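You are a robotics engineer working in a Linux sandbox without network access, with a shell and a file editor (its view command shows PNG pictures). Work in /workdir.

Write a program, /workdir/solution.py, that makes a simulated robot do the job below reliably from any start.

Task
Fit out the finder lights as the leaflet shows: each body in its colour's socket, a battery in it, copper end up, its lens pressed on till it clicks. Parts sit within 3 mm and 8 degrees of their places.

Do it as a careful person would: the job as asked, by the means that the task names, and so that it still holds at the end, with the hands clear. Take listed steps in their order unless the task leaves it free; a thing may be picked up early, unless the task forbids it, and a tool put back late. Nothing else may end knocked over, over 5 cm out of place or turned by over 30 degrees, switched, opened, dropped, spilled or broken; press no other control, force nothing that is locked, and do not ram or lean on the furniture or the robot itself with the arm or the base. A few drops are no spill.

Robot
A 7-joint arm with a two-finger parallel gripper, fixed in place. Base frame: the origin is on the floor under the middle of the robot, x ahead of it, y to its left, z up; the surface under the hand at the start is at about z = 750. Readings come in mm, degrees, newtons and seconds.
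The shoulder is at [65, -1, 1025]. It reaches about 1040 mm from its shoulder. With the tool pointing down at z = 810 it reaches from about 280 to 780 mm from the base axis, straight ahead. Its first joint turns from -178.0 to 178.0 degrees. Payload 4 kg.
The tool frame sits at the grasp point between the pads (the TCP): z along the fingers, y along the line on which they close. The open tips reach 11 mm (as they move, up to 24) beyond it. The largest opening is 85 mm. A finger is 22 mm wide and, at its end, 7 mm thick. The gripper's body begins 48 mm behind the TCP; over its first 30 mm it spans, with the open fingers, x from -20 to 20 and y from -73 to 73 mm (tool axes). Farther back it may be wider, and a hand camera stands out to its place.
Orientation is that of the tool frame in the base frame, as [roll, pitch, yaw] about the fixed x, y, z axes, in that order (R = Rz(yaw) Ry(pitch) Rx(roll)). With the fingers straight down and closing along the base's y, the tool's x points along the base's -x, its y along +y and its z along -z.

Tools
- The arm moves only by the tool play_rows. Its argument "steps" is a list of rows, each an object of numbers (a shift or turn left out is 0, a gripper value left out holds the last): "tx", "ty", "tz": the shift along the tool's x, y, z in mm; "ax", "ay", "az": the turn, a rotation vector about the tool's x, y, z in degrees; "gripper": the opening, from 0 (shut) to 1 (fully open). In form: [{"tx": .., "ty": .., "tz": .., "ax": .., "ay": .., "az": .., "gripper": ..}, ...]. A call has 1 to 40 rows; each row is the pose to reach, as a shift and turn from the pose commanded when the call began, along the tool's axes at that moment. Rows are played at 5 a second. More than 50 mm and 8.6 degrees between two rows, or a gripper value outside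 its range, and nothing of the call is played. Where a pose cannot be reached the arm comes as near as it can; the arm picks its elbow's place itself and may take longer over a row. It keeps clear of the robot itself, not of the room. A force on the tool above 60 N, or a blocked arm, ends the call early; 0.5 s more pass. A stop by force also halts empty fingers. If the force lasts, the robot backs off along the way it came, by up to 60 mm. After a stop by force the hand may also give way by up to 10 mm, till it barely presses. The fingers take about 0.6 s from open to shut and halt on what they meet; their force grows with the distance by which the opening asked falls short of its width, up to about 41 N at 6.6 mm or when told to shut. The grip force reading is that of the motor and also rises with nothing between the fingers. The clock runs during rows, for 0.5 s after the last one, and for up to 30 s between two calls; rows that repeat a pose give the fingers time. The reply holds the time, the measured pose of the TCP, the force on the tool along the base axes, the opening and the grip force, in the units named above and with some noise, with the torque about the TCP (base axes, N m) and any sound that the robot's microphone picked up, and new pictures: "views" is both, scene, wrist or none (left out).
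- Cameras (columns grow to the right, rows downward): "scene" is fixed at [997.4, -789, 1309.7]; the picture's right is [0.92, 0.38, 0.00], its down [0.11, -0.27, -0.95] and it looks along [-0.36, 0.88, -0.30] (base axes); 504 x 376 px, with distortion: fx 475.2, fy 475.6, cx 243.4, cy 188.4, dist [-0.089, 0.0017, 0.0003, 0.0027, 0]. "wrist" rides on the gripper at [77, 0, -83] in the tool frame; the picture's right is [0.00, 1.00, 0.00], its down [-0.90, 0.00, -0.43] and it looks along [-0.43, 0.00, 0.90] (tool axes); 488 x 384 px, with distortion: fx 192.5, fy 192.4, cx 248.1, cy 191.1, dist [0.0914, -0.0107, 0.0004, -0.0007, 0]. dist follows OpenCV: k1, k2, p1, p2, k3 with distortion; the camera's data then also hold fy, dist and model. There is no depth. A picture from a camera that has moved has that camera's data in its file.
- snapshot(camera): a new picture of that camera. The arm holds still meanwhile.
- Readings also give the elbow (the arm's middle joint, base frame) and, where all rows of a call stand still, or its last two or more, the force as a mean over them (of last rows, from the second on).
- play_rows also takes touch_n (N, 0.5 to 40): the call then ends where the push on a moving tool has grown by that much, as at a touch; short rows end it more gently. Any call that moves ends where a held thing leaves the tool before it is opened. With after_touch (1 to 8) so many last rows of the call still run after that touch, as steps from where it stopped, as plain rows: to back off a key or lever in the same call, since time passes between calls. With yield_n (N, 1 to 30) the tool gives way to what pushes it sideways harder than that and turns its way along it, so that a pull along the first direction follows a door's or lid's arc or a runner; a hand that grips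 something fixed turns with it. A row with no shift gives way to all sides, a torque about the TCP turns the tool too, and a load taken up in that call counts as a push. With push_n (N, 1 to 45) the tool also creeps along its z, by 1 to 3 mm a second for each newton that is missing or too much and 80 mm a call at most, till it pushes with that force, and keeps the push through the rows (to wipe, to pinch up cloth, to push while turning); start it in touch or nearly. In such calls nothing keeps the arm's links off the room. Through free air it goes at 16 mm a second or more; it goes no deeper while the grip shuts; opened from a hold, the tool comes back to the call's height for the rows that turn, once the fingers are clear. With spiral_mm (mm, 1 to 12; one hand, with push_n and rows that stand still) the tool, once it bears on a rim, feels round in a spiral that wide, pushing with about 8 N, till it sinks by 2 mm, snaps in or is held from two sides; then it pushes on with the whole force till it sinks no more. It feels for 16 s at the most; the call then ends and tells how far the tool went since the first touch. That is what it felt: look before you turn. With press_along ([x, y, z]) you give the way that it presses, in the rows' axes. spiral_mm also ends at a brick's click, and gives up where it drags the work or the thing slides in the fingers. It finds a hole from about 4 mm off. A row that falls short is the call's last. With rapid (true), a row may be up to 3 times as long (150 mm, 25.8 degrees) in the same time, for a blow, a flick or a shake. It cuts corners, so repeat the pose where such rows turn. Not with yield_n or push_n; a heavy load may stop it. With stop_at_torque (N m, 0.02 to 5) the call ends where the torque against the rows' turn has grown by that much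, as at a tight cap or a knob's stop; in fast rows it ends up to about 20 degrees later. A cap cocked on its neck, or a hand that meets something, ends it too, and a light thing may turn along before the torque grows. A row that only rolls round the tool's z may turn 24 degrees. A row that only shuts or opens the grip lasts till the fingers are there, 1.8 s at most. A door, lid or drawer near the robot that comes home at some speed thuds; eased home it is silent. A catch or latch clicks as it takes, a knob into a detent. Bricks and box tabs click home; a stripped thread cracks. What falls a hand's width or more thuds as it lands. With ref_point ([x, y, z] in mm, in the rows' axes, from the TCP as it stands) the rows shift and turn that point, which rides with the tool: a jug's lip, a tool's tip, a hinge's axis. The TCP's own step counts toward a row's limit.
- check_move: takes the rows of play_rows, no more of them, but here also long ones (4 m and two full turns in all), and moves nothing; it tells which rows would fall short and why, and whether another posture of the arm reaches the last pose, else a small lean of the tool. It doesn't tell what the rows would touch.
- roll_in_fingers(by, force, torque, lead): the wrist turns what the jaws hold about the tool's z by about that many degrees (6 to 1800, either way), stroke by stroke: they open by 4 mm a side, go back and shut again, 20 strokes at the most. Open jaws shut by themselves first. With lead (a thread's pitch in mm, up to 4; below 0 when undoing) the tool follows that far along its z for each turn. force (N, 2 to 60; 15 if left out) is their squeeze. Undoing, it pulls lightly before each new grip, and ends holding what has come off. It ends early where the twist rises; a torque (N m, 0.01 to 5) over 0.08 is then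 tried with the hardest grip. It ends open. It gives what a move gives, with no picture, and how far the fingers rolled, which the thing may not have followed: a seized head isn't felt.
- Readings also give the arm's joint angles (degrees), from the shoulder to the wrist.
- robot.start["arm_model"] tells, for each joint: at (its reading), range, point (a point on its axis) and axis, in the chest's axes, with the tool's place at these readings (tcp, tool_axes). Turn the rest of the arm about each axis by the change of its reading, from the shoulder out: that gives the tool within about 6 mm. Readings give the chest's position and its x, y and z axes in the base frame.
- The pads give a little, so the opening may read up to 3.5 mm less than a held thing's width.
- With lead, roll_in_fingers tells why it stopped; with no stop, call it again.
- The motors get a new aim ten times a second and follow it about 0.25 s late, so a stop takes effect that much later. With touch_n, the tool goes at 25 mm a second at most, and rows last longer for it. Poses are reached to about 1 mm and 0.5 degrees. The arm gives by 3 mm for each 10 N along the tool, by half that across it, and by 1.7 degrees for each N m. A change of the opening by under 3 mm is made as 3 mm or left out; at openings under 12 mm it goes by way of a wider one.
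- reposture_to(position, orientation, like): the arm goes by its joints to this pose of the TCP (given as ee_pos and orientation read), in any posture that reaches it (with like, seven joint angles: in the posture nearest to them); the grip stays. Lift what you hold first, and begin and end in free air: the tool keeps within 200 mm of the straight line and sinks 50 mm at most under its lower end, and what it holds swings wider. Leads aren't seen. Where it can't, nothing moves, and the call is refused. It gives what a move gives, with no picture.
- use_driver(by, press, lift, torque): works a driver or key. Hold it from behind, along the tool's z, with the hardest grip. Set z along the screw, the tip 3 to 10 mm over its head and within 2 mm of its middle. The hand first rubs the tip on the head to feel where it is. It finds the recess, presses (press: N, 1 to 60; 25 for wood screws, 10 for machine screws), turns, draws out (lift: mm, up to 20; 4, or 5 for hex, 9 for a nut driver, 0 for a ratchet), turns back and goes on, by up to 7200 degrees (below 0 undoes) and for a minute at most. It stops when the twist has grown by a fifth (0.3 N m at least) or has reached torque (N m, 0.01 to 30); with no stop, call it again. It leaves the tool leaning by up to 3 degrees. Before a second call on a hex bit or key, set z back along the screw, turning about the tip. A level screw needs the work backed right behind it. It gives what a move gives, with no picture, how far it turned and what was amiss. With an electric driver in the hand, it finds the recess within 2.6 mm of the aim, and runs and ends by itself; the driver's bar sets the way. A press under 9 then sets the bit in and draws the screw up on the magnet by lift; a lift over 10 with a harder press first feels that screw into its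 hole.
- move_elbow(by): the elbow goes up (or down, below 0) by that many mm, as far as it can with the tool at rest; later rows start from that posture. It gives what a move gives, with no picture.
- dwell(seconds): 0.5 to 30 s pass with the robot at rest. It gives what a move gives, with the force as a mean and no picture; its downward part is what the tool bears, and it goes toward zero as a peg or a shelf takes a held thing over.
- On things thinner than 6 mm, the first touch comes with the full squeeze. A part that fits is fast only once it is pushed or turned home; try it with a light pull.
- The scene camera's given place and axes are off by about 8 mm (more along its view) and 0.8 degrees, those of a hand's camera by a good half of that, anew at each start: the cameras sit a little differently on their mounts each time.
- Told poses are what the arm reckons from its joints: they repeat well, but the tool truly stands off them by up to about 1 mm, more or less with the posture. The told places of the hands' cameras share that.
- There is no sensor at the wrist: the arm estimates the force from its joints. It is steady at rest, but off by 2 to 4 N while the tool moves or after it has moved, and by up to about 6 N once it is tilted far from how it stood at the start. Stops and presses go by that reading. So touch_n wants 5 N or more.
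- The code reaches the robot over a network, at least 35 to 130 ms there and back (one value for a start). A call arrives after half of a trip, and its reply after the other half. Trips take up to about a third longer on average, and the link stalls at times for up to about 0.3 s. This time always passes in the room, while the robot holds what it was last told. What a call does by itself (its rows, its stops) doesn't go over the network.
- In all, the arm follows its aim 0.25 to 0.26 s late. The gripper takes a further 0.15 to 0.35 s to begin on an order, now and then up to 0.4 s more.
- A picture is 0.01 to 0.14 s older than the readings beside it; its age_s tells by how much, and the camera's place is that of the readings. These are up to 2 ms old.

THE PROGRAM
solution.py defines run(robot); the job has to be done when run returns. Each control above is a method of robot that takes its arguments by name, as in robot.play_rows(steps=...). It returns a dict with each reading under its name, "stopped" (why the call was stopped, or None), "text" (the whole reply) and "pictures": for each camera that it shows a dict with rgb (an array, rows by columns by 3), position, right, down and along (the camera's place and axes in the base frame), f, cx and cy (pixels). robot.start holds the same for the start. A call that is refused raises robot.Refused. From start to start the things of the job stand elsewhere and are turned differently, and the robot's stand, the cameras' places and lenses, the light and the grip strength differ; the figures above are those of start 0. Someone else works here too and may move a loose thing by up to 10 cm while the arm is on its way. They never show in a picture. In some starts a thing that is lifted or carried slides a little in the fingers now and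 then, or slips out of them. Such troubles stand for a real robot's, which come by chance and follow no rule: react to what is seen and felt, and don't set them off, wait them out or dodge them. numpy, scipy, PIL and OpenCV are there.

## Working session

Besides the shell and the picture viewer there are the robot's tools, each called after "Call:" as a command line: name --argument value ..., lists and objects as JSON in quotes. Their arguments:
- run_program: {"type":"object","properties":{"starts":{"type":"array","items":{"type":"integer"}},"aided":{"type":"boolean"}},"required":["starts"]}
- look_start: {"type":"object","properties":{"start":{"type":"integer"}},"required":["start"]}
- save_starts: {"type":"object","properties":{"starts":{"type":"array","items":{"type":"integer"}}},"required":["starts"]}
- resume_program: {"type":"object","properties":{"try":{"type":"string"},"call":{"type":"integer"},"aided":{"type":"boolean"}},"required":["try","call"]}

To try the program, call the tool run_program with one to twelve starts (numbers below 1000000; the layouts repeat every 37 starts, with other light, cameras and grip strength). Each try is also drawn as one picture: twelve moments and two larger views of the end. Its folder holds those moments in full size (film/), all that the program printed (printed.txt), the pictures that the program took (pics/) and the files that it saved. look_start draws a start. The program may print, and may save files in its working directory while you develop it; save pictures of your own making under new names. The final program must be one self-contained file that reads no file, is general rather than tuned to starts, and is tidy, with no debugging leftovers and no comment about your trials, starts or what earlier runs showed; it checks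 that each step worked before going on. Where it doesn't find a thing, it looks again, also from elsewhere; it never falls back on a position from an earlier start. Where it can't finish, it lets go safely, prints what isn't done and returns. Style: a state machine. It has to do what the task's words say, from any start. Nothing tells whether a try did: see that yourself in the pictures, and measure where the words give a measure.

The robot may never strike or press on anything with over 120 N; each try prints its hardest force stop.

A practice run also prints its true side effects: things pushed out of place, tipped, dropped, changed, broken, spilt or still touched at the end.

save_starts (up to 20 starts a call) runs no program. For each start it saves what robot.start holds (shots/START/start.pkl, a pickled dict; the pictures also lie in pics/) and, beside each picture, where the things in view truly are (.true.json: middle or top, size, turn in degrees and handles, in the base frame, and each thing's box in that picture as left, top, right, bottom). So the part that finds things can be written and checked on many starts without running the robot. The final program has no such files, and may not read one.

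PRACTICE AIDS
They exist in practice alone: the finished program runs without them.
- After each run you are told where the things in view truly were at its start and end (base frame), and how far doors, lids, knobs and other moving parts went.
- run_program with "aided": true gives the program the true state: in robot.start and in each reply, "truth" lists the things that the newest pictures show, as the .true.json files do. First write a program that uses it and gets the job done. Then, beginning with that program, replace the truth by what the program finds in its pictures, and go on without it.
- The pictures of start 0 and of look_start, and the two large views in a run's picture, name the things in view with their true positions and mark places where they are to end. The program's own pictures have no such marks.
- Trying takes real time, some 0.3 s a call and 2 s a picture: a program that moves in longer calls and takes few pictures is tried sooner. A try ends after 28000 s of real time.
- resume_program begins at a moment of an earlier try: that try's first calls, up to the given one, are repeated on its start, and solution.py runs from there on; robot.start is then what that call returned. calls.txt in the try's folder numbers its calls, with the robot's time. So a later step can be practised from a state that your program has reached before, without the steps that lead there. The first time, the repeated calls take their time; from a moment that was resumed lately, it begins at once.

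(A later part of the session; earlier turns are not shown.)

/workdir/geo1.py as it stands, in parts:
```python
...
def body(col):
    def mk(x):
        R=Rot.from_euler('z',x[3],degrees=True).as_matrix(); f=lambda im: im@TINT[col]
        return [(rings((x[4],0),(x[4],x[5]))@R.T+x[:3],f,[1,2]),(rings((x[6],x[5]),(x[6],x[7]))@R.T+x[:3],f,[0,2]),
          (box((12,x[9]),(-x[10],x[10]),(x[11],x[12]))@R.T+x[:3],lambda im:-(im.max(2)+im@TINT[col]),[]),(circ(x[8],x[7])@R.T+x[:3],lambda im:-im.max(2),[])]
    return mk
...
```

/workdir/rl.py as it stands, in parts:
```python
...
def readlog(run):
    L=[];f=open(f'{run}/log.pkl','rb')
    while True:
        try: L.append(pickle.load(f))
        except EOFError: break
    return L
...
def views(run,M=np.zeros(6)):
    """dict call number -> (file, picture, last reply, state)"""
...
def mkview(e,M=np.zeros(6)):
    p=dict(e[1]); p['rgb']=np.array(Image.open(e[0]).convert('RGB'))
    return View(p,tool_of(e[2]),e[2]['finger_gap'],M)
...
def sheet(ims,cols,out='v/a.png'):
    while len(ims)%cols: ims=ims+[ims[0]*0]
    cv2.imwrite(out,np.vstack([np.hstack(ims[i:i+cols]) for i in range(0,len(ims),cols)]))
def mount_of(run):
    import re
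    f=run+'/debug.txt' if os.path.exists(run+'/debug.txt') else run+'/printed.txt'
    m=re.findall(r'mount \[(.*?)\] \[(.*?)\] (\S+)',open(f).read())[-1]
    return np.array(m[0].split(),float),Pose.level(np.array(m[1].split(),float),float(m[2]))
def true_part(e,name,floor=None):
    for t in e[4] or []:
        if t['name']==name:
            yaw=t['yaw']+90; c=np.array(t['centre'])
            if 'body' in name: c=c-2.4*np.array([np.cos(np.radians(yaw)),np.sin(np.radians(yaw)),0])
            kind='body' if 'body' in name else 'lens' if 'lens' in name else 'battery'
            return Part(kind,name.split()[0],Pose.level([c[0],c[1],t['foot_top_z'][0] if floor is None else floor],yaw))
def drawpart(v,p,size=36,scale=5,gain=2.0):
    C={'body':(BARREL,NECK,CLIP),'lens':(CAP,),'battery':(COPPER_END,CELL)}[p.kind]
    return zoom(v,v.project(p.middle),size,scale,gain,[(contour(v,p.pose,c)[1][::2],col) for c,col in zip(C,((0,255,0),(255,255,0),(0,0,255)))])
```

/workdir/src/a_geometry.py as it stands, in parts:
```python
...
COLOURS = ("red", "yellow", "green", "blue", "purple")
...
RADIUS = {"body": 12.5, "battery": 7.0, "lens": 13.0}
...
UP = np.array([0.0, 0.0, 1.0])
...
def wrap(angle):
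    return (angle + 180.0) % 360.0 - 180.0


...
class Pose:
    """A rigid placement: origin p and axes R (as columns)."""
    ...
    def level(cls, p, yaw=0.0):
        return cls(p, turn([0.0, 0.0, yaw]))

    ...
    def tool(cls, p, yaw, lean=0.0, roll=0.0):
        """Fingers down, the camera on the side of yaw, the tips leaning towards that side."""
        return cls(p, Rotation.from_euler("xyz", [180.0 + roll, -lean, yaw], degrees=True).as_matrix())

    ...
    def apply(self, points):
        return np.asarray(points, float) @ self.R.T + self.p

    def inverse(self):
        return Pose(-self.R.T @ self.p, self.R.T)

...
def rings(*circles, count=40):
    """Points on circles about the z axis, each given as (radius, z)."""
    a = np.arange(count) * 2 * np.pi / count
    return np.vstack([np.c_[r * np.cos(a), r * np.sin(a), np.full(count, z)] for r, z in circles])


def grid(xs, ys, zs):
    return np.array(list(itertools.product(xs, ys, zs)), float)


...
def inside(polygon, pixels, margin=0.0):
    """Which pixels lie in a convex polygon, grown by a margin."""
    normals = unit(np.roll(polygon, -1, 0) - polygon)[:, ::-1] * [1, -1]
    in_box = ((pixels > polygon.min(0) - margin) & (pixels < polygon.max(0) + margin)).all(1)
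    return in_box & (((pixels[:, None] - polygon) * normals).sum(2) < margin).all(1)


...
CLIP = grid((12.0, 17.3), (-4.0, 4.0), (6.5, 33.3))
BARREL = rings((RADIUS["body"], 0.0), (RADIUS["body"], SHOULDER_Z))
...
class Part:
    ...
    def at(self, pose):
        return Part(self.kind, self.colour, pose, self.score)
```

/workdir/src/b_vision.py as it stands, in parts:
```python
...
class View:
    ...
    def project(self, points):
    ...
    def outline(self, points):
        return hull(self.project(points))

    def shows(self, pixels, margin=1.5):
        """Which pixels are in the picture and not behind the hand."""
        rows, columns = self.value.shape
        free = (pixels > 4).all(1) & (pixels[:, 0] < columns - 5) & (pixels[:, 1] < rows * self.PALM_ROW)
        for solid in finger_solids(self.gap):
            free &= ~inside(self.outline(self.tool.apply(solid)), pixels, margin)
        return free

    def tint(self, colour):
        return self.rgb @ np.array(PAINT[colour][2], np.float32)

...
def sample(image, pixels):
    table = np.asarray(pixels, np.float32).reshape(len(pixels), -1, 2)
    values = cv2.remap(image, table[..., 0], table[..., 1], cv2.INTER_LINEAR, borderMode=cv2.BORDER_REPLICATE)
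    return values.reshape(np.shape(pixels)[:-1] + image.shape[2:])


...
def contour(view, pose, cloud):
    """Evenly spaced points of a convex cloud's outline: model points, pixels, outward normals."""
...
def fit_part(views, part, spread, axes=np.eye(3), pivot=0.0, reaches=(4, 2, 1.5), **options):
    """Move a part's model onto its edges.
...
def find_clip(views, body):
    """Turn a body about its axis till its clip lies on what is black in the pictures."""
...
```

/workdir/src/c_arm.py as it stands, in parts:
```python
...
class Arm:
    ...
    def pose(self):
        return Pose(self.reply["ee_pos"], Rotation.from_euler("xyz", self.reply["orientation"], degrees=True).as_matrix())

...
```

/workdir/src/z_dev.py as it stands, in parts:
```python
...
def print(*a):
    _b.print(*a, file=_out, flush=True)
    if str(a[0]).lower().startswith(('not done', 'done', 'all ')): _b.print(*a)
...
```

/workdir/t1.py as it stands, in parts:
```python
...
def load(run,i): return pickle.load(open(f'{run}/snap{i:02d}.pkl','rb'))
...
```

View /workdir/v/a.png

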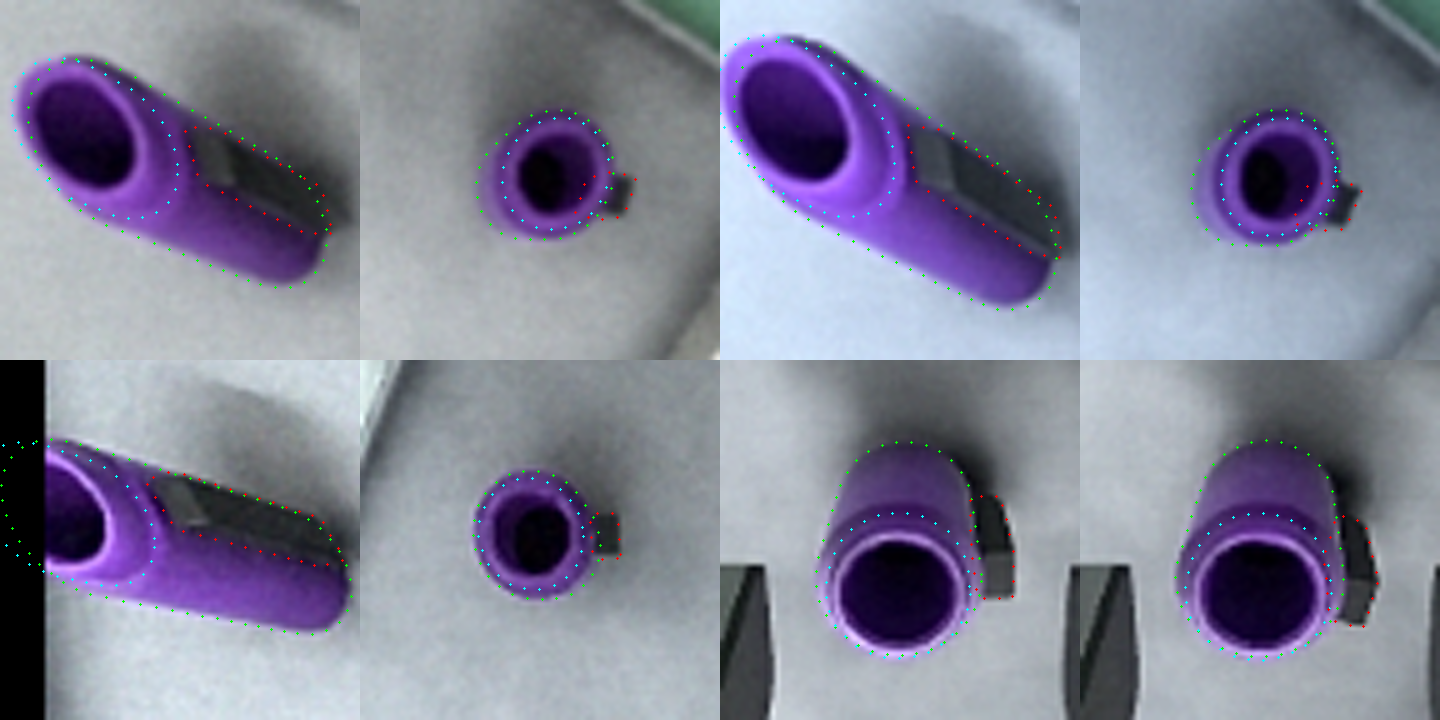

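```bash
cd /workdir && cat > mkset.py <<'EOF'
# cache of (run, call, state, view inputs, truth) for offline tests
exec(open('rl.py').read())
S={}
for run in sorted(glob.glob('runs/008_*')+glob.glob('runs/009_*')):
    M,dock=mount_of(run); V=views(run)
    S[run]=(M,dock.p,dock.yaw,{n:(e[0],e[1],{k:e[2][k] for k in ('ee_pos','orientation','finger_gap')},e[3],e[4]) for n,e in V.items()})
pickle.dump(S,open('set.pkl','wb'))
EOF
python3 mkset.py; cat > t3.py <<'EOF'
exec(open('rl.py').read())
S=pickle.load(open('set.pkl','rb'))
def find_clip2(views, body, w=1.0):
    poses=[body.pose @ Pose.level((0,0,0),a) for a in range(0,360,4)]
    scores=np.zeros(len(poses))
    for view in views:
        bright=np.log(cv2.GaussianBlur(view.value+view.tint(body.colour).clip(0),(0,0),0.7)+12)
        barrel=view.outline(body.pose.apply(BARREL))
        C=[contour(view,pose,CLIP) for pose in poses]
        which=np.concatenate([np.full(len(c[0]),k) for k,c in enumerate(C)])
        points,pixels,normals=(np.vstack(x) for x in zip(*C))
        eye=np.array([pose.inverse().apply(view.camera.p) for pose in poses])[which]
        seen=view.shows(pixels)&~((eye[:,0]<RADIUS['body'])&inside(barrel,pixels,1.0))
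        rise=sample(bright,pixels+1.2*normals)-sample(bright,pixels-1.2*normals)
        scores+=np.bincount(which,seen*(np.clip(rise,-0.1,0.5)-w),len(poses))
    return body.at(poses[int(np.argmax(scores))])
E={}
for run,(M,dp,dy,V) in S.items():
    floor=dp[2]-30
    sv=[n for n in V if V[n][3]=='survey'][:3]
    SV=[mkview(V[n],M) for n in sv]
    for c in COLOURS:
        p=next((q for q in (true_part(V[n],c+' light body',floor) for n in sv) if q),None)
        q=fit_part(SV,p,(3,3,.1,.1,.1,.01))
        q=q.at(q.pose@Pose.level((0,0,0),1.3))
        E.setdefault('survey old',[]).append(wrap(find_clip(SV,q).pose.yaw-p.pose.yaw))
        for w in (0.05,0.12,0.2): E.setdefault(f'survey {w}',[]).append(wrap(find_clip2(SV,q,w).pose.yaw-p.pose.yaw))
    for n,e in V.items():
        if e[3]!='approach': continue
        v=mkview(e,M)
        for c in COLOURS:
            p=true_part(e,c+' light body',floor)
            if p and np.linalg.norm(v.tool.inverse().apply(p.pose.apply(UP*28))[:2])<22 and abs(true_part(e,c+' light body').pose.p[2]-754)<2:
                q=fit_part([v],p,(3,3,.1,.1,.1,.01)); q=q.at(q.pose@Pose.level((0,0,0),1.3))
                E.setdefault('hover old',[]).append(wrap(find_clip([v],q).pose.yaw-p.pose.yaw))
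                for w in (0.05,0.12,0.2): E.setdefault(f'hover {w}',[]).append(wrap(find_clip2([v],q,w).pose.yaw-p.pose.yaw))
for k,e in E.items():
    e=np.abs(e); print(k,len(e),'med',np.median(e).round(1),'>6:',(e>6).sum(),'>15:',(e>15).sum(),np.sort(e)[-8:])
EOF
time python3 t3.py
```

```text
survey old 100 med 1.3 >6: 26 >15: 14 [ 23.7  23.7  28.7  28.7  28.7  28.7  33.7 128.7]
survey 0.05 100 med 2.7 >6: 23 >15: 22 [ 30.7  30.7  30.7  30.7  30.7  30.7 126.7 150.7]
survey 0.12 100 med 1.3 >6: 21 >15: 20 [30.7 30.7 30.7 30.7 30.7 30.7 30.7 30.7]
survey 0.2 100 med 1.3 >6: 12 >15: 11 [30.7 30.7 30.7 30.7 30.7 30.7 30.7 30.7]
hover old 171 med 1.3 >6: 26 >15: 25 [21.3 21.3 21.3 26.3 26.3 26.3 26.3 26.3]
hover 0.05 171 med 1.3 >6: 27 >15: 9 [ 17.3  17.3  17.3  25.3  25.3  97.3 105.3 121.3]
hover 0.12 171 med 1.3 >6: 27 >15: 9 [ 17.3  17.3  17.3  25.3  25.3  97.3 105.3 121.3]
hover 0.2 171 med 1.3 >6: 24 >15: 6 [13.3 13.3 17.3 17.3 17.3 17.3 25.3 25.3]
real	1m6.477s
user	1m6.313s
sys	0m0.288s
```

```bash
cd /workdir && python3 - <<'EOF'
src=open('t3.py').read().split('E={}')[0]
exec(src)
ims=[]
for run,(M,dp,dy,V) in list(S.items())[::2]:
    floor=dp[2]-30
    sv=[n for n in V if V[n][3]=='survey'][:3]
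    SV=[mkview(V[n],M) for n in sv]
    if len(ims)<4:
        p=next((q for q in (true_part(V[n],'red light body',floor) for n in sv) if q),None)
        q=fit_part(SV,p,(3,3,.1,.1,.1,.01)); r=find_clip2(SV,q,0.12)
        if abs(wrap(r.pose.yaw-q.pose.yaw))>15:
            for v in SV[1:]: ims.append(drawpart(v,q,size=24,scale=8,gain=255/np.percentile(v.value,90)))
k=0
for run,(M,dp,dy,V) in S.items():
    floor=dp[2]-30; done=False
    for n,e in V.items():
        if e[3]!='approach' or done or len(ims)>=12: continue
        v=mkview(e,M)
        for c in COLOURS:
            p=true_part(e,c+' light body',floor)
            if p and np.linalg.norm(v.tool.inverse().apply(p.pose.apply(UP*28))[:2])<22 and abs(true_part(e,c+' light body').pose.p[2]-754)<2:
                q=fit_part([v],p,(3,3,.1,.1,.1,.01)); r=find_clip2([v],q,.12); d=wrap(r.pose.yaw-p.pose.yaw)
                if abs(d)>10: print(run,n,c,round(wrap(v.tool.yaw-p.pose.yaw)),round(d)); ims.append(drawpart(v,q,size=32,scale=6,gain=255/np.percentile(v.value,90))); done=True
sheet(ims,4)
EOF
```

```text
runs/008_start17 73 blue -170 108
runs/008_start5 64 blue -162 120
runs/009_start13 69 blue 179 100
runs/009_start18 79 purple 94 16
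runs/009_start19 77 purple 89 16
runs/009_start2 88 purple 92 12
runs/009_start35 83 purple 90 12
runs/009_start9 82 purple 105 24
```

View /workdir/v/a.png

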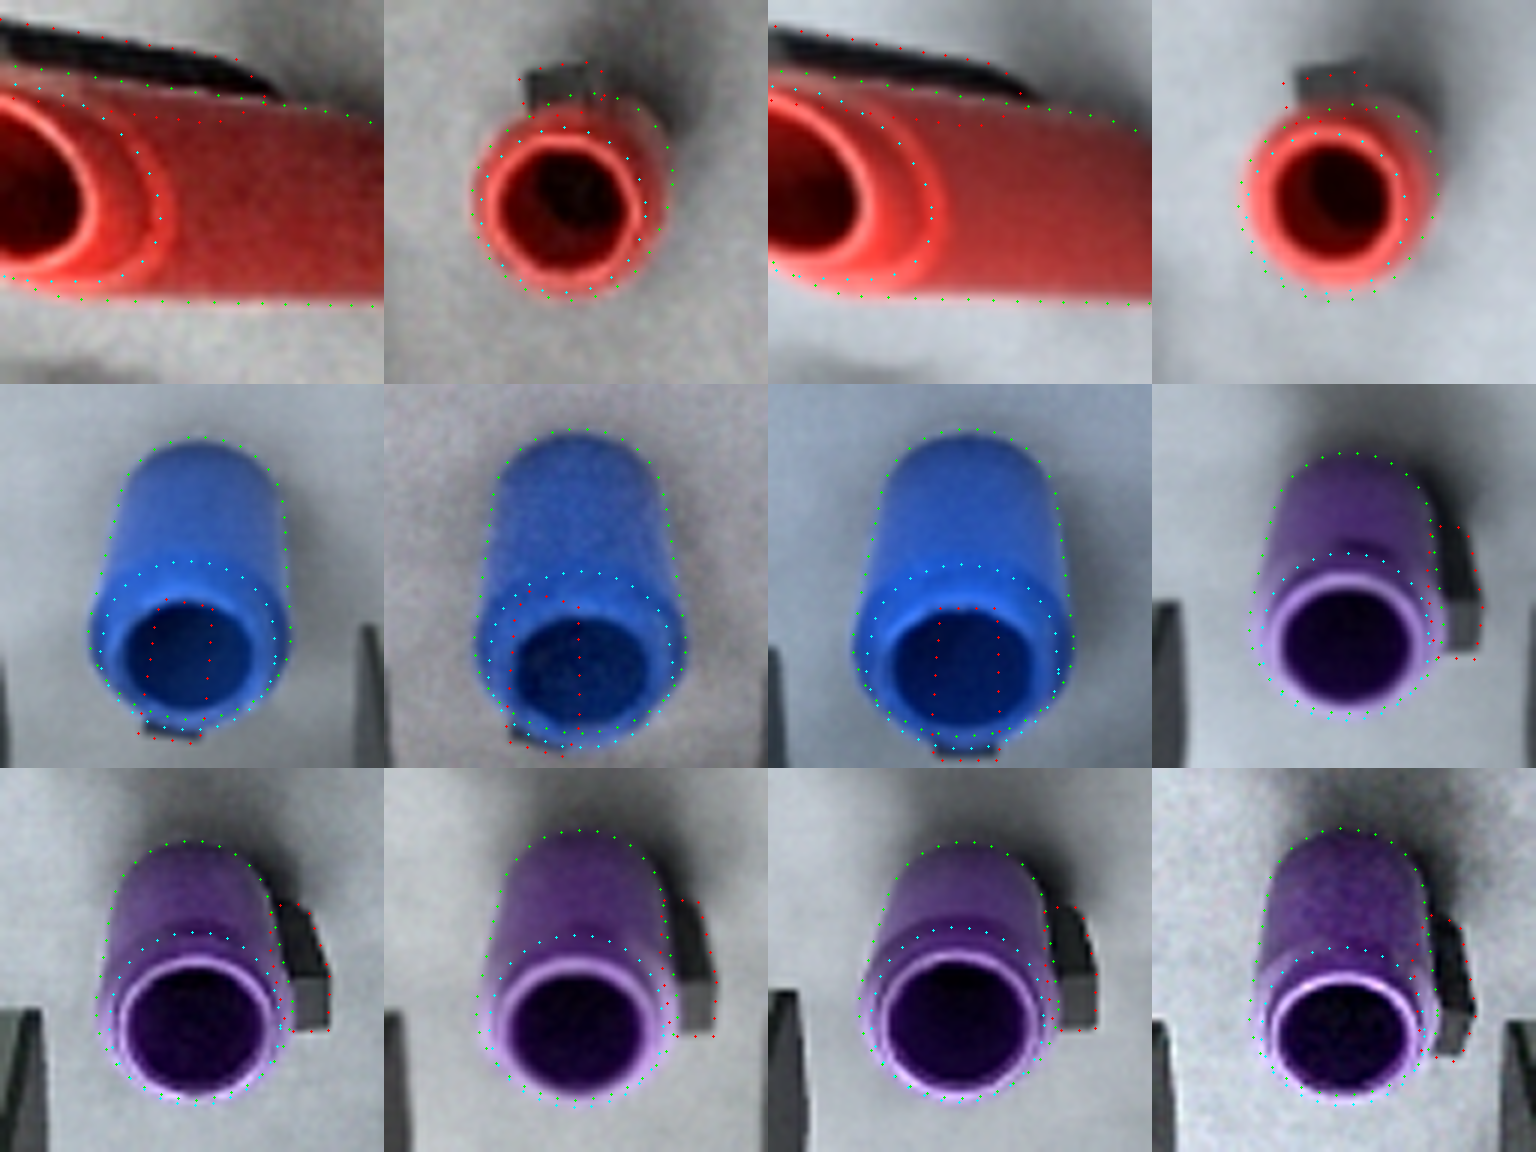

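```bash
cd /workdir && cat > t4.py <<'EOF'
exec(open('rl.py').read())
import re
S=pickle.load(open('set.pkl','rb'))
D={}
for run in sorted(glob.glob('runs/009_*')):
    for l in open(run+'/debug.txt'):
        if ' plan ' in l: kind=l.split(' plan')[0].split()[-1]
        if l.startswith('  free'):
            D.setdefault(kind,[]).append(np.r_[np.array(re.search(r' d \[(.*?)\]',l)[1].split(),float),np.array(re.search(r'rot \[(.*?)\]',l)[1].split(),float),float(l.split()[-2])])
for k,d in D.items():
    d=np.array(d); print(k,len(d),'med',np.median(d,0),'mad',1.48*np.median(np.abs(d-np.median(d,0)),0),'minscore',np.sort(d[:,-1])[:4])
H={}
for run,(M,dp,dy,V) in S.items():
    floor=dp[2]-30
    sv=[n for n in V if V[n][3]=='survey'][:3]; row=[]
    v=mkview(V[sv[1]],M); dock=Pose.level(dp,dy)
    white=np.median(sample(v.rgb,v.project(dock.apply(grid((-120,-72,-24,24,72,120),(-10,0,10,25),(0,))))),0)
    grey=np.median(sample(v.rgb,v.project(dock.apply(grid((-120,-72,-24,24,72,120),(-55,-65),(-30,))))),0)
    for n in (sv[0],sv[2]):
        v=mkview(V[n],M)
        for c in COLOURS:
            for kind in ('light body','lens'):
                p=true_part(V[n],f'{c} {kind}',floor)
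                if p is None or np.linalg.norm(p.pose.p[:2]-v.camera.p[:2])>150: continue
                px=v.project(p.pose.apply(rings((9,15),(9,22)))); px=px[v.shows(px)]
                if len(px)<30: continue
                h=sample(v.hsv,px); h=h[h[:,1]>np.median(h[:,1])]
                H.setdefault(c,[]).append([wrap(np.median(h[:,0])) if c=='red' else np.median(h[:,0]),np.median(h[:,1]),np.median(h[:,2])])
    print(run[5:],white.round(),grey.round(),(grey/grey.mean()).round(2),end=' | ')
print()
for c,h in H.items(): h=np.array(h); print(c,len(h),np.percentile(h,[0,5,50,95,100],axis=0).T.round(2).tolist())
EOF
python3 t4.py
```

```text
body 62 med [ 0.04 -0.1  -0.6   0.   -0.45 -0.1   0.86] mad [0.7  0.7  0.69 0.15 0.37 0.59 0.06] minscore [0.57 0.63 0.71 0.71]
battery 35 med [-0.32  0.59  1.23 -0.4   1.1   0.    0.87] mad [0.37 0.62 0.47 0.3  0.3  0.   0.1 ] minscore [0.53 0.62 0.65 0.66]
lens 35 med [ 0.94  0.06 -0.75  0.    0.7   0.    0.95] mad [0.46 0.37 0.28 0.   0.3  0.   0.04] minscore [0.85 0.86 0.87 0.87]
008_start1 [121. 120. 115.] [82. 83. 84.] [0.99 1.   1.01] | 008_start10 [126. 129. 128.] [74. 79. 83.] [0.94 1.   1.05] | 008_start17 [142. 146. 145.] [106. 112. 116.] [0.95 1.01 1.04] | 008_start3 [133. 134. 133.] [77. 80. 83.] [0.97 0.99 1.04] | 008_start4 [104. 107. 106.] [80. 84. 88.] [0.95 1.   1.05] | 008_start5 [128. 126. 126.] [90. 90. 94.] [0.98 0.99 1.03] | 008_start6 [117. 118. 116.] [72. 75. 78.] [0.96 1.   1.03] | 008_start7 [112. 116. 117.] [70. 74. 80.] [0.94 0.99 1.07] | 009_start11 [114. 116. 111.] [73. 74. 76.] [0.98 1.   1.02] | 009_start12 [104. 112. 114.] [79. 87. 94.] [0.91 1.   1.08] | 009_start13 [112. 121. 127.] [78. 86. 95.] [0.91 1.   1.1 ] | 009_start14 [102. 102. 101.] [75. 77. 81.] [0.97 1.   1.04] | 009_start15 [111.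 118. 117.] [63. 69. 71.] [0.93 1.02 1.05] | 009_start16 [119. 125. 123.] [68. 73. 76.] [0.94 1.01 1.05] | 009_start18 [127. 132. 131.] [ 93.  99. 104.] [0.94 1.   1.06] | 009_start19 [112. 116. 113.] [77. 82. 85.] [0.95 1.01 1.05] | 009_start2 [118. 119. 115.] [77. 80. 81.] [0.97 1.   1.02] | 009_start35 [116. 118. 116.] [72. 75. 78.] [0.95 1.   1.04] | 009_start8 [108. 113. 119.] [81. 87. 97.] [0.92 0.98 1.1 ] | 009_start9 [131. 133. 133.] [89. 95. 98.] [0.95 1.01 1.05] | 
red 40 [[-2.65, 0.8, 1.64, 81.82, 148.19], [0.71, 0.71, 0.81, 0.94, 0.96], [0.13, 0.15, 0.26, 0.4, 0.43]]
yellow 40 [[35.94, 37.05, 42.66, 47.07, 47.72], [0.68, 0.72, 0.82, 0.87, 0.87], [0.16, 0.19, 0.31, 0.44, 0.48]]
green 40 [[129.7, 130.42, 133.94, 138.7, 139.89], [0.66, 0.68, 0.77, 0.91, 0.91], [0.08, 0.09, 0.18, 0.33, 0.34]]
blue 40 [[219.13, 219.3, 222.33, 228.31, 229.49], [0.64, 0.66, 0.77, 0.84, 0.89], [0.14, 0.16, 0.31, 0.41, 0.51]]
purple 40 [[263.72, 264.7, 269.45, 273.42, 274.56], [0.58, 0.59, 0.67, 0.83, 0.83], [0.09, 0.11, 0.23, 0.31, 0.34]]
```

```bash
cd /workdir && python3 - <<'EOF'
exec(open('rl.py').read())
L=readlog('runs/009_start12')
k=[i for i,e in enumerate(L) if 'snap' in e[3]['text'] and e[1]=='play_rows']
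for i in k[:2]:
    for e in L[i-2:i+3]:
        if e[1]=='play_rows': print(e[0],len(e[2]['steps']),e[3]['ee_pos'],e[3]['wrist_force'],e[3]['finger_gap'],e[3]['stopped'],e[3].get('heard'))
print(L[k[0]][3].keys())
print(L[0][3]['arm_model']['range'])
EOF
ls runs/009_start12/film; python3 - <<'EOF'
import cv2,glob,numpy as np
fs=sorted(glob.glob('/workdir/runs/009_start12/film/*.png'))
print(cv2.imread(fs[0]).shape)
ims=[cv2.imread(f) for f in fs[:12]]
ims=[cv2.resize(np.clip(i[30:230,130:330]*1.8,0,255).astype(np.uint8),None,fx=2,fy=2,interpolation=cv2.INTER_CUBIC) for i in ims[0:12:2]]
cv2.imwrite('/workdir/v/a.png',np.vstack([np.hstack(ims[:3]),np.hstack(ims[3:6])]))
EOF
```

```text
170 10 [251.9, 529.8, 829.0] [-0.5, -1.2, 7.6] 25.5 None None
172 11 [251.6, 529.9, 827.9] [-2.9, -6.0, 22.3] 25.5 None snap
173 1 [251.5, 529.4, 828.4] [-1.1, 0.7, 0.3] 35.7 None None
174 6 [237.0, 514.8, 859.5] [0.1, -0.9, 0.6] 35.7 None None
186 10 [286.6, 496.2, 829.3] [0.0, -1.4, 2.8] 26.4 stopped in row 10: the force on the tool changed by as much as was asked; the commanded pose now lies on the row's line, as far along as the tool got None
188 17 [287.4, 497.3, 826.9] [-2.2, -6.7, 22.8] 26.4 None snap
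189 1 [287.4, 496.8, 827.4] [0.5, -1.8, 1.3] 36.0 None None
190 6 [272.5, 482.2, 859.0] [-0.1, 0.2, 1.7] 36.0 None None
dict_keys(['stopped', 'text', 'clock', 'ee_pos', 'orientation', 'wrist_force', 'torque', 'finger_gap', 'finger_force', 'joint angles', 'elbow', "joints allow a turn about the tool's z of", 'chest position', 'chest axes', 'heard', 'truth', 'pictures'])
[[-175.0, 175.0], [-126.0, 126.0], [-175.0, 175.0], [2.0, 145.0], [-175.0, 175.0], [-117.0, 117.0], [-175.0, 175.0]]
00_0s.png
01_18s.png
02_44s.png
03_61s.png
04_90s.png
05_112s.png
06_142s.png
07_172s.png
08_217s.png
09_258s.png
10_319s.png
11_357s.png
(400, 640, 3)
```

View /workdir/v/a.png

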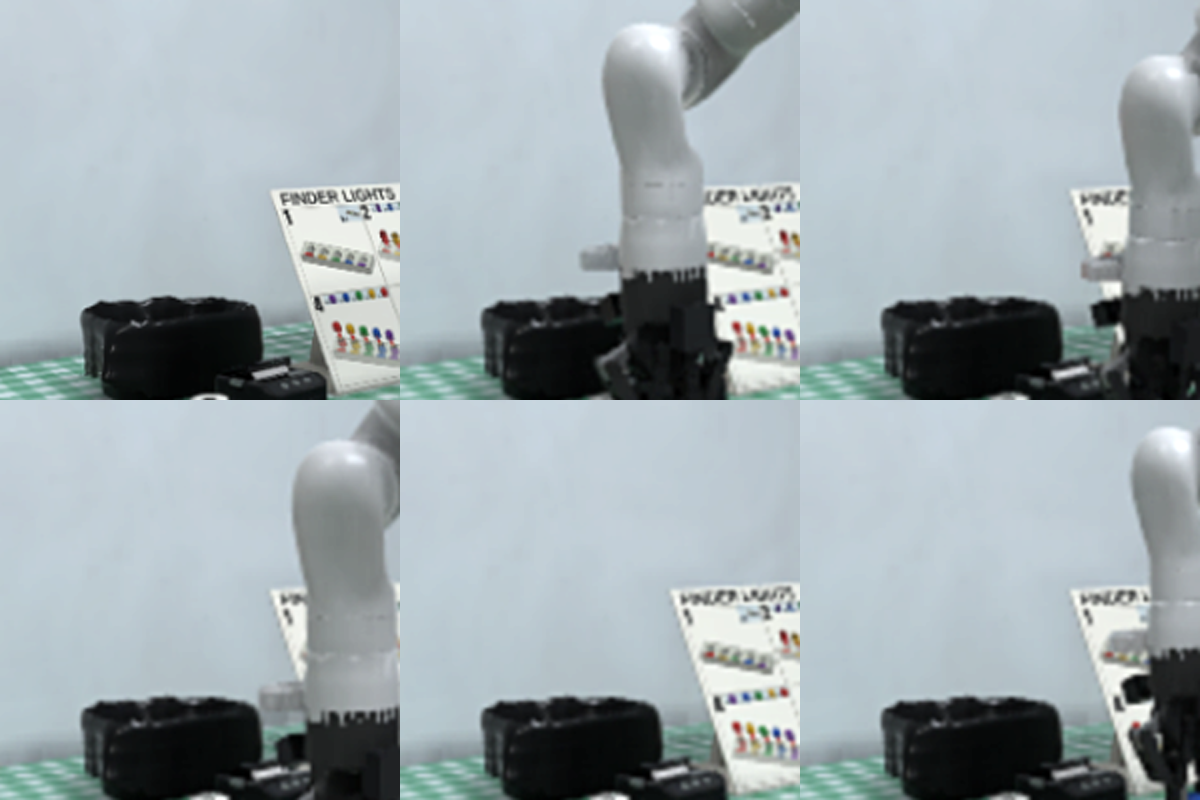

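```bash
cd /workdir && wc -l src/*.py && cat src/a_geometry.py && cat build.sh
```

```text
  202 src/a_geometry.py
  323 src/b_vision.py
  115 src/c_arm.py
  443 src/d_job.py
   41 src/z_dev.py
 1124 total
"""Fit out the finder lights: bodies into the dock, batteries into the bodies, lenses on top.

Everything is found with the hand camera. Lengths are in mm, angles in degrees, forces in N.
"""
import enum
import itertools
from dataclasses import dataclass

import cv2
import numpy as np
from scipy.optimize import least_squares
from scipy.spatial.transform import Rotation

# ---------------------------------------------------------------------------- the kit

TABLE_Z = 750.0
COLOURS = ("red", "yellow", "green", "blue", "purple")
STEPS = ("body", "battery", "lens")  # the leaflet's order

# The dock's frame: origin in the middle of its top, x along the sockets, y towards the keyways.
DOCK_SIZE = (250.0, 72.0, 30.0)
SOCKET_X = (-96.0, -48.0, 0.0, 48.0, 96.0)
SOCKET_DEPTH = 18.0
LABEL_SIZE = (29.8, 12.8)
LABEL_Y = -26.5
TRAY_SIZE = (560.0, 210.0)
TRAY_RIM = (8.0, 17.0)  # width, height over the tray's floor
RACK_CELL = (23.0, 19.0, 18.0)  # half length, half width and height of the rack round a battery
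RACK_FLOOR = 2.0

# A part's frame: origin in the middle of its foot, z along its axis, x towards a body's clip.
RADIUS = {"body": 12.5, "battery": 7.0, "lens": 13.0}
HEIGHT = {"body": 40.0, "battery": 42.0, "lens": 26.0}
SHOULDER_Z = 35.0
NECK_RADIUS = 10.5
BORE_RADIUS = 7.75
BORE_FLOOR = 10.5
COPPER_Z = 33.0

# Hue range, least saturation, and the mix of red, green and blue that brings the colour out.
PAINT = {
    "red": ((-14, 13), 0.45, (1.0, -0.5, -0.5)),
    "yellow": ((36, 60), 0.50, (0.5, 0.5, -1.0)),
    "green": ((112, 145), 0.45, (-0.6, 1.0, -0.4)),
    "blue": ((208, 238), 0.48, (-0.8, -0.2, 1.0)),
    "purple": ((250, 295), 0.38, (0.4, -1.0, 0.6)),
    "copper": ((17, 46), 0.38, (1.0, -0.2, -0.8)),
}

UP = np.array([0.0, 0.0, 1.0])


# ---------------------------------------------------------------------------- geometry

def wrap(angle):
    return (angle + 180.0) % 360.0 - 180.0


def heading(vector):
    return float(np.degrees(np.arctan2(vector[1], vector[0])))


def unit(vectors):
    return vectors / (np.linalg.norm(vectors, axis=-1, keepdims=True) + 1e-12)


def turn(rotation_vector):
    return Rotation.from_rotvec(rotation_vector, degrees=True).as_matrix()


class Pose:
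    """A rigid placement: origin p and axes R (as columns)."""

    def __init__(self, p=(0.0, 0.0, 0.0), R=None):
        self.p = np.array(p, float)
        self.R = np.eye(3) if R is None else np.array(R, float)

    @classmethod
    def level(cls, p, yaw=0.0):
        return cls(p, turn([0.0, 0.0, yaw]))

    @classmethod
    def tool(cls, p, yaw, lean=0.0, roll=0.0):
        """Fingers down, the camera on the side of yaw, the tips leaning towards that side."""
        return cls(p, Rotation.from_euler("xyz", [180.0 + roll, -lean, yaw], degrees=True).as_matrix())

    def __matmul__(self, other):
        return Pose(self.apply(other.p), self.R @ other.R)

    def apply(self, points):
        return np.asarray(points, float) @ self.R.T + self.p

    def inverse(self):
        return Pose(-self.R.T @ self.p, self.R.T)

    def moved(self, shift):
        return Pose(self.p + shift, self.R)

    def raised(self, height):
        return self.moved(height * UP)

    def at_height(self, z):
        return self.raised(z - self.p[2])

    def tool_angles(self):
        """Yaw, lean and roll, as Pose.tool takes them."""
        roll, pitch, yaw = Rotation.from_matrix(self.R).as_euler("xyz", degrees=True)
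        return np.array([yaw, -pitch, wrap(roll - 180.0)])

    def angle_to(self, other):
        return float(np.degrees(Rotation.from_matrix(self.R.T @ other.R).magnitude()))

    @property
    def yaw(self):
        return heading(self.R[:, 0])

    @property
    def tilt(self):
        return float(np.degrees(np.arccos(np.clip(self.R[2, 2], -1.0, 1.0))))


def rings(*circles, count=40):
    """Points on circles about the z axis, each given as (radius, z)."""
    a = np.arange(count) * 2 * np.pi / count
    return np.vstack([np.c_[r * np.cos(a), r * np.sin(a), np.full(count, z)] for r, z in circles])


def grid(xs, ys, zs):
    return np.array(list(itertools.product(xs, ys, zs)), float)


def hull(pixels):
    return pixels[cv2.convexHull(pixels.astype(np.float32), returnPoints=False).ravel()]


def inside(polygon, pixels, margin=0.0):
    """Which pixels lie in a convex polygon, grown by a margin."""
    normals = unit(np.roll(polygon, -1, 0) - polygon)[:, ::-1] * [1, -1]
    in_box = ((pixels > polygon.min(0) - margin) & (pixels < polygon.max(0) + margin)).all(1)
    return in_box & (((pixels[:, None] - polygon) * normals).sum(2) < margin).all(1)


def overlap(a, b):
    """Intersection over union of two convex polygons."""
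    a, b = a.astype(np.float32), b.astype(np.float32)
    both = cv2.intersectConvexConvex(a, b)[0]
    return both / (cv2.contourArea(a) + cv2.contourArea(b) - both + 1e-6)


def centroid(polygon):
    m = cv2.moments(polygon.astype(np.float32))
    return np.array([m["m10"], m["m01"]]) / m["m00"] if m["m00"] else polygon.mean(0)


def tip_reach(gap):
    """How far the finger tips stand beyond the TCP at an opening."""
    return float(np.sqrt(57.0 ** 2 - (gap / 2 - 6.5) ** 2) - 33.7)


def finger_solids(gap):
    """Convex point clouds of the fingers and their links, in the tool's frame."""
    y, tip = gap / 2, tip_reach(gap)
    finger = np.vstack([grid((-11, 11), (y, y + 7), (tip - 37, tip)),
                        grid((-8, 8), (y + 7, y + 14), (tip - 40, tip - 7))])
    links = np.vstack([grid((-18, 18), (y + 1, y + 14), (tip - 42,)),
                       grid((-13, 13), (y + 36,), (tip - 48,)),
                       grid((-20, 20), (y, 66), (-60,))])
    return [solid * [1, side, 1] for solid in (finger, links) for side in (1, -1)]


_DOME = np.linspace(0.0, np.pi / 2, 7)
CLIP = grid((12.0, 17.3), (-4.0, 4.0), (6.5, 33.3))
BARREL = rings((RADIUS["body"], 0.0), (RADIUS["body"], SHOULDER_Z))
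NECK = rings((NECK_RADIUS, SHOULDER_Z), (NECK_RADIUS, HEIGHT["body"]))
BORE = rings((BORE_RADIUS, HEIGHT["body"]))
CELL = rings((RADIUS["battery"], 0.0), (RADIUS["battery"], HEIGHT["battery"]))
COPPER = rings((RADIUS["battery"], COPPER_Z), (RADIUS["battery"], HEIGHT["battery"]))
COPPER_END = rings((RADIUS["battery"], HEIGHT["battery"]))
CAP = rings((RADIUS["lens"], 0.0), *zip(2.0 + 11.0 * np.cos(_DOME), 17.0 + 10.0 * np.sin(_DOME)))
SOLID = {"body": np.vstack([BARREL, NECK]), "battery": CELL, "lens": CAP}
PAINTED = {**SOLID, "battery": COPPER}


@dataclass(eq=False)
class Part:
    kind: str
    colour: str
    pose: Pose
    score: float = 0.0

    @property
    def name(self):
        return self.kind if self.kind == "battery" else f"{self.colour} {self.kind}"

    @property
    def middle(self):
        return self.pose.apply(UP * HEIGHT[self.kind] / 2)

    def at(self, pose):
        return Part(self.kind, self.colour, pose, self.score)


#!/bin/sh
cd /workdir
cat src/a_geometry.py src/b_vision.py src/c_arm.py src/d_job.py > solution.py
[ "$1" = final ] || cat src/z_dev.py >> solution.py
python3 -c "import ast;ast.parse(open('/workdir/solution.py').read())"
```

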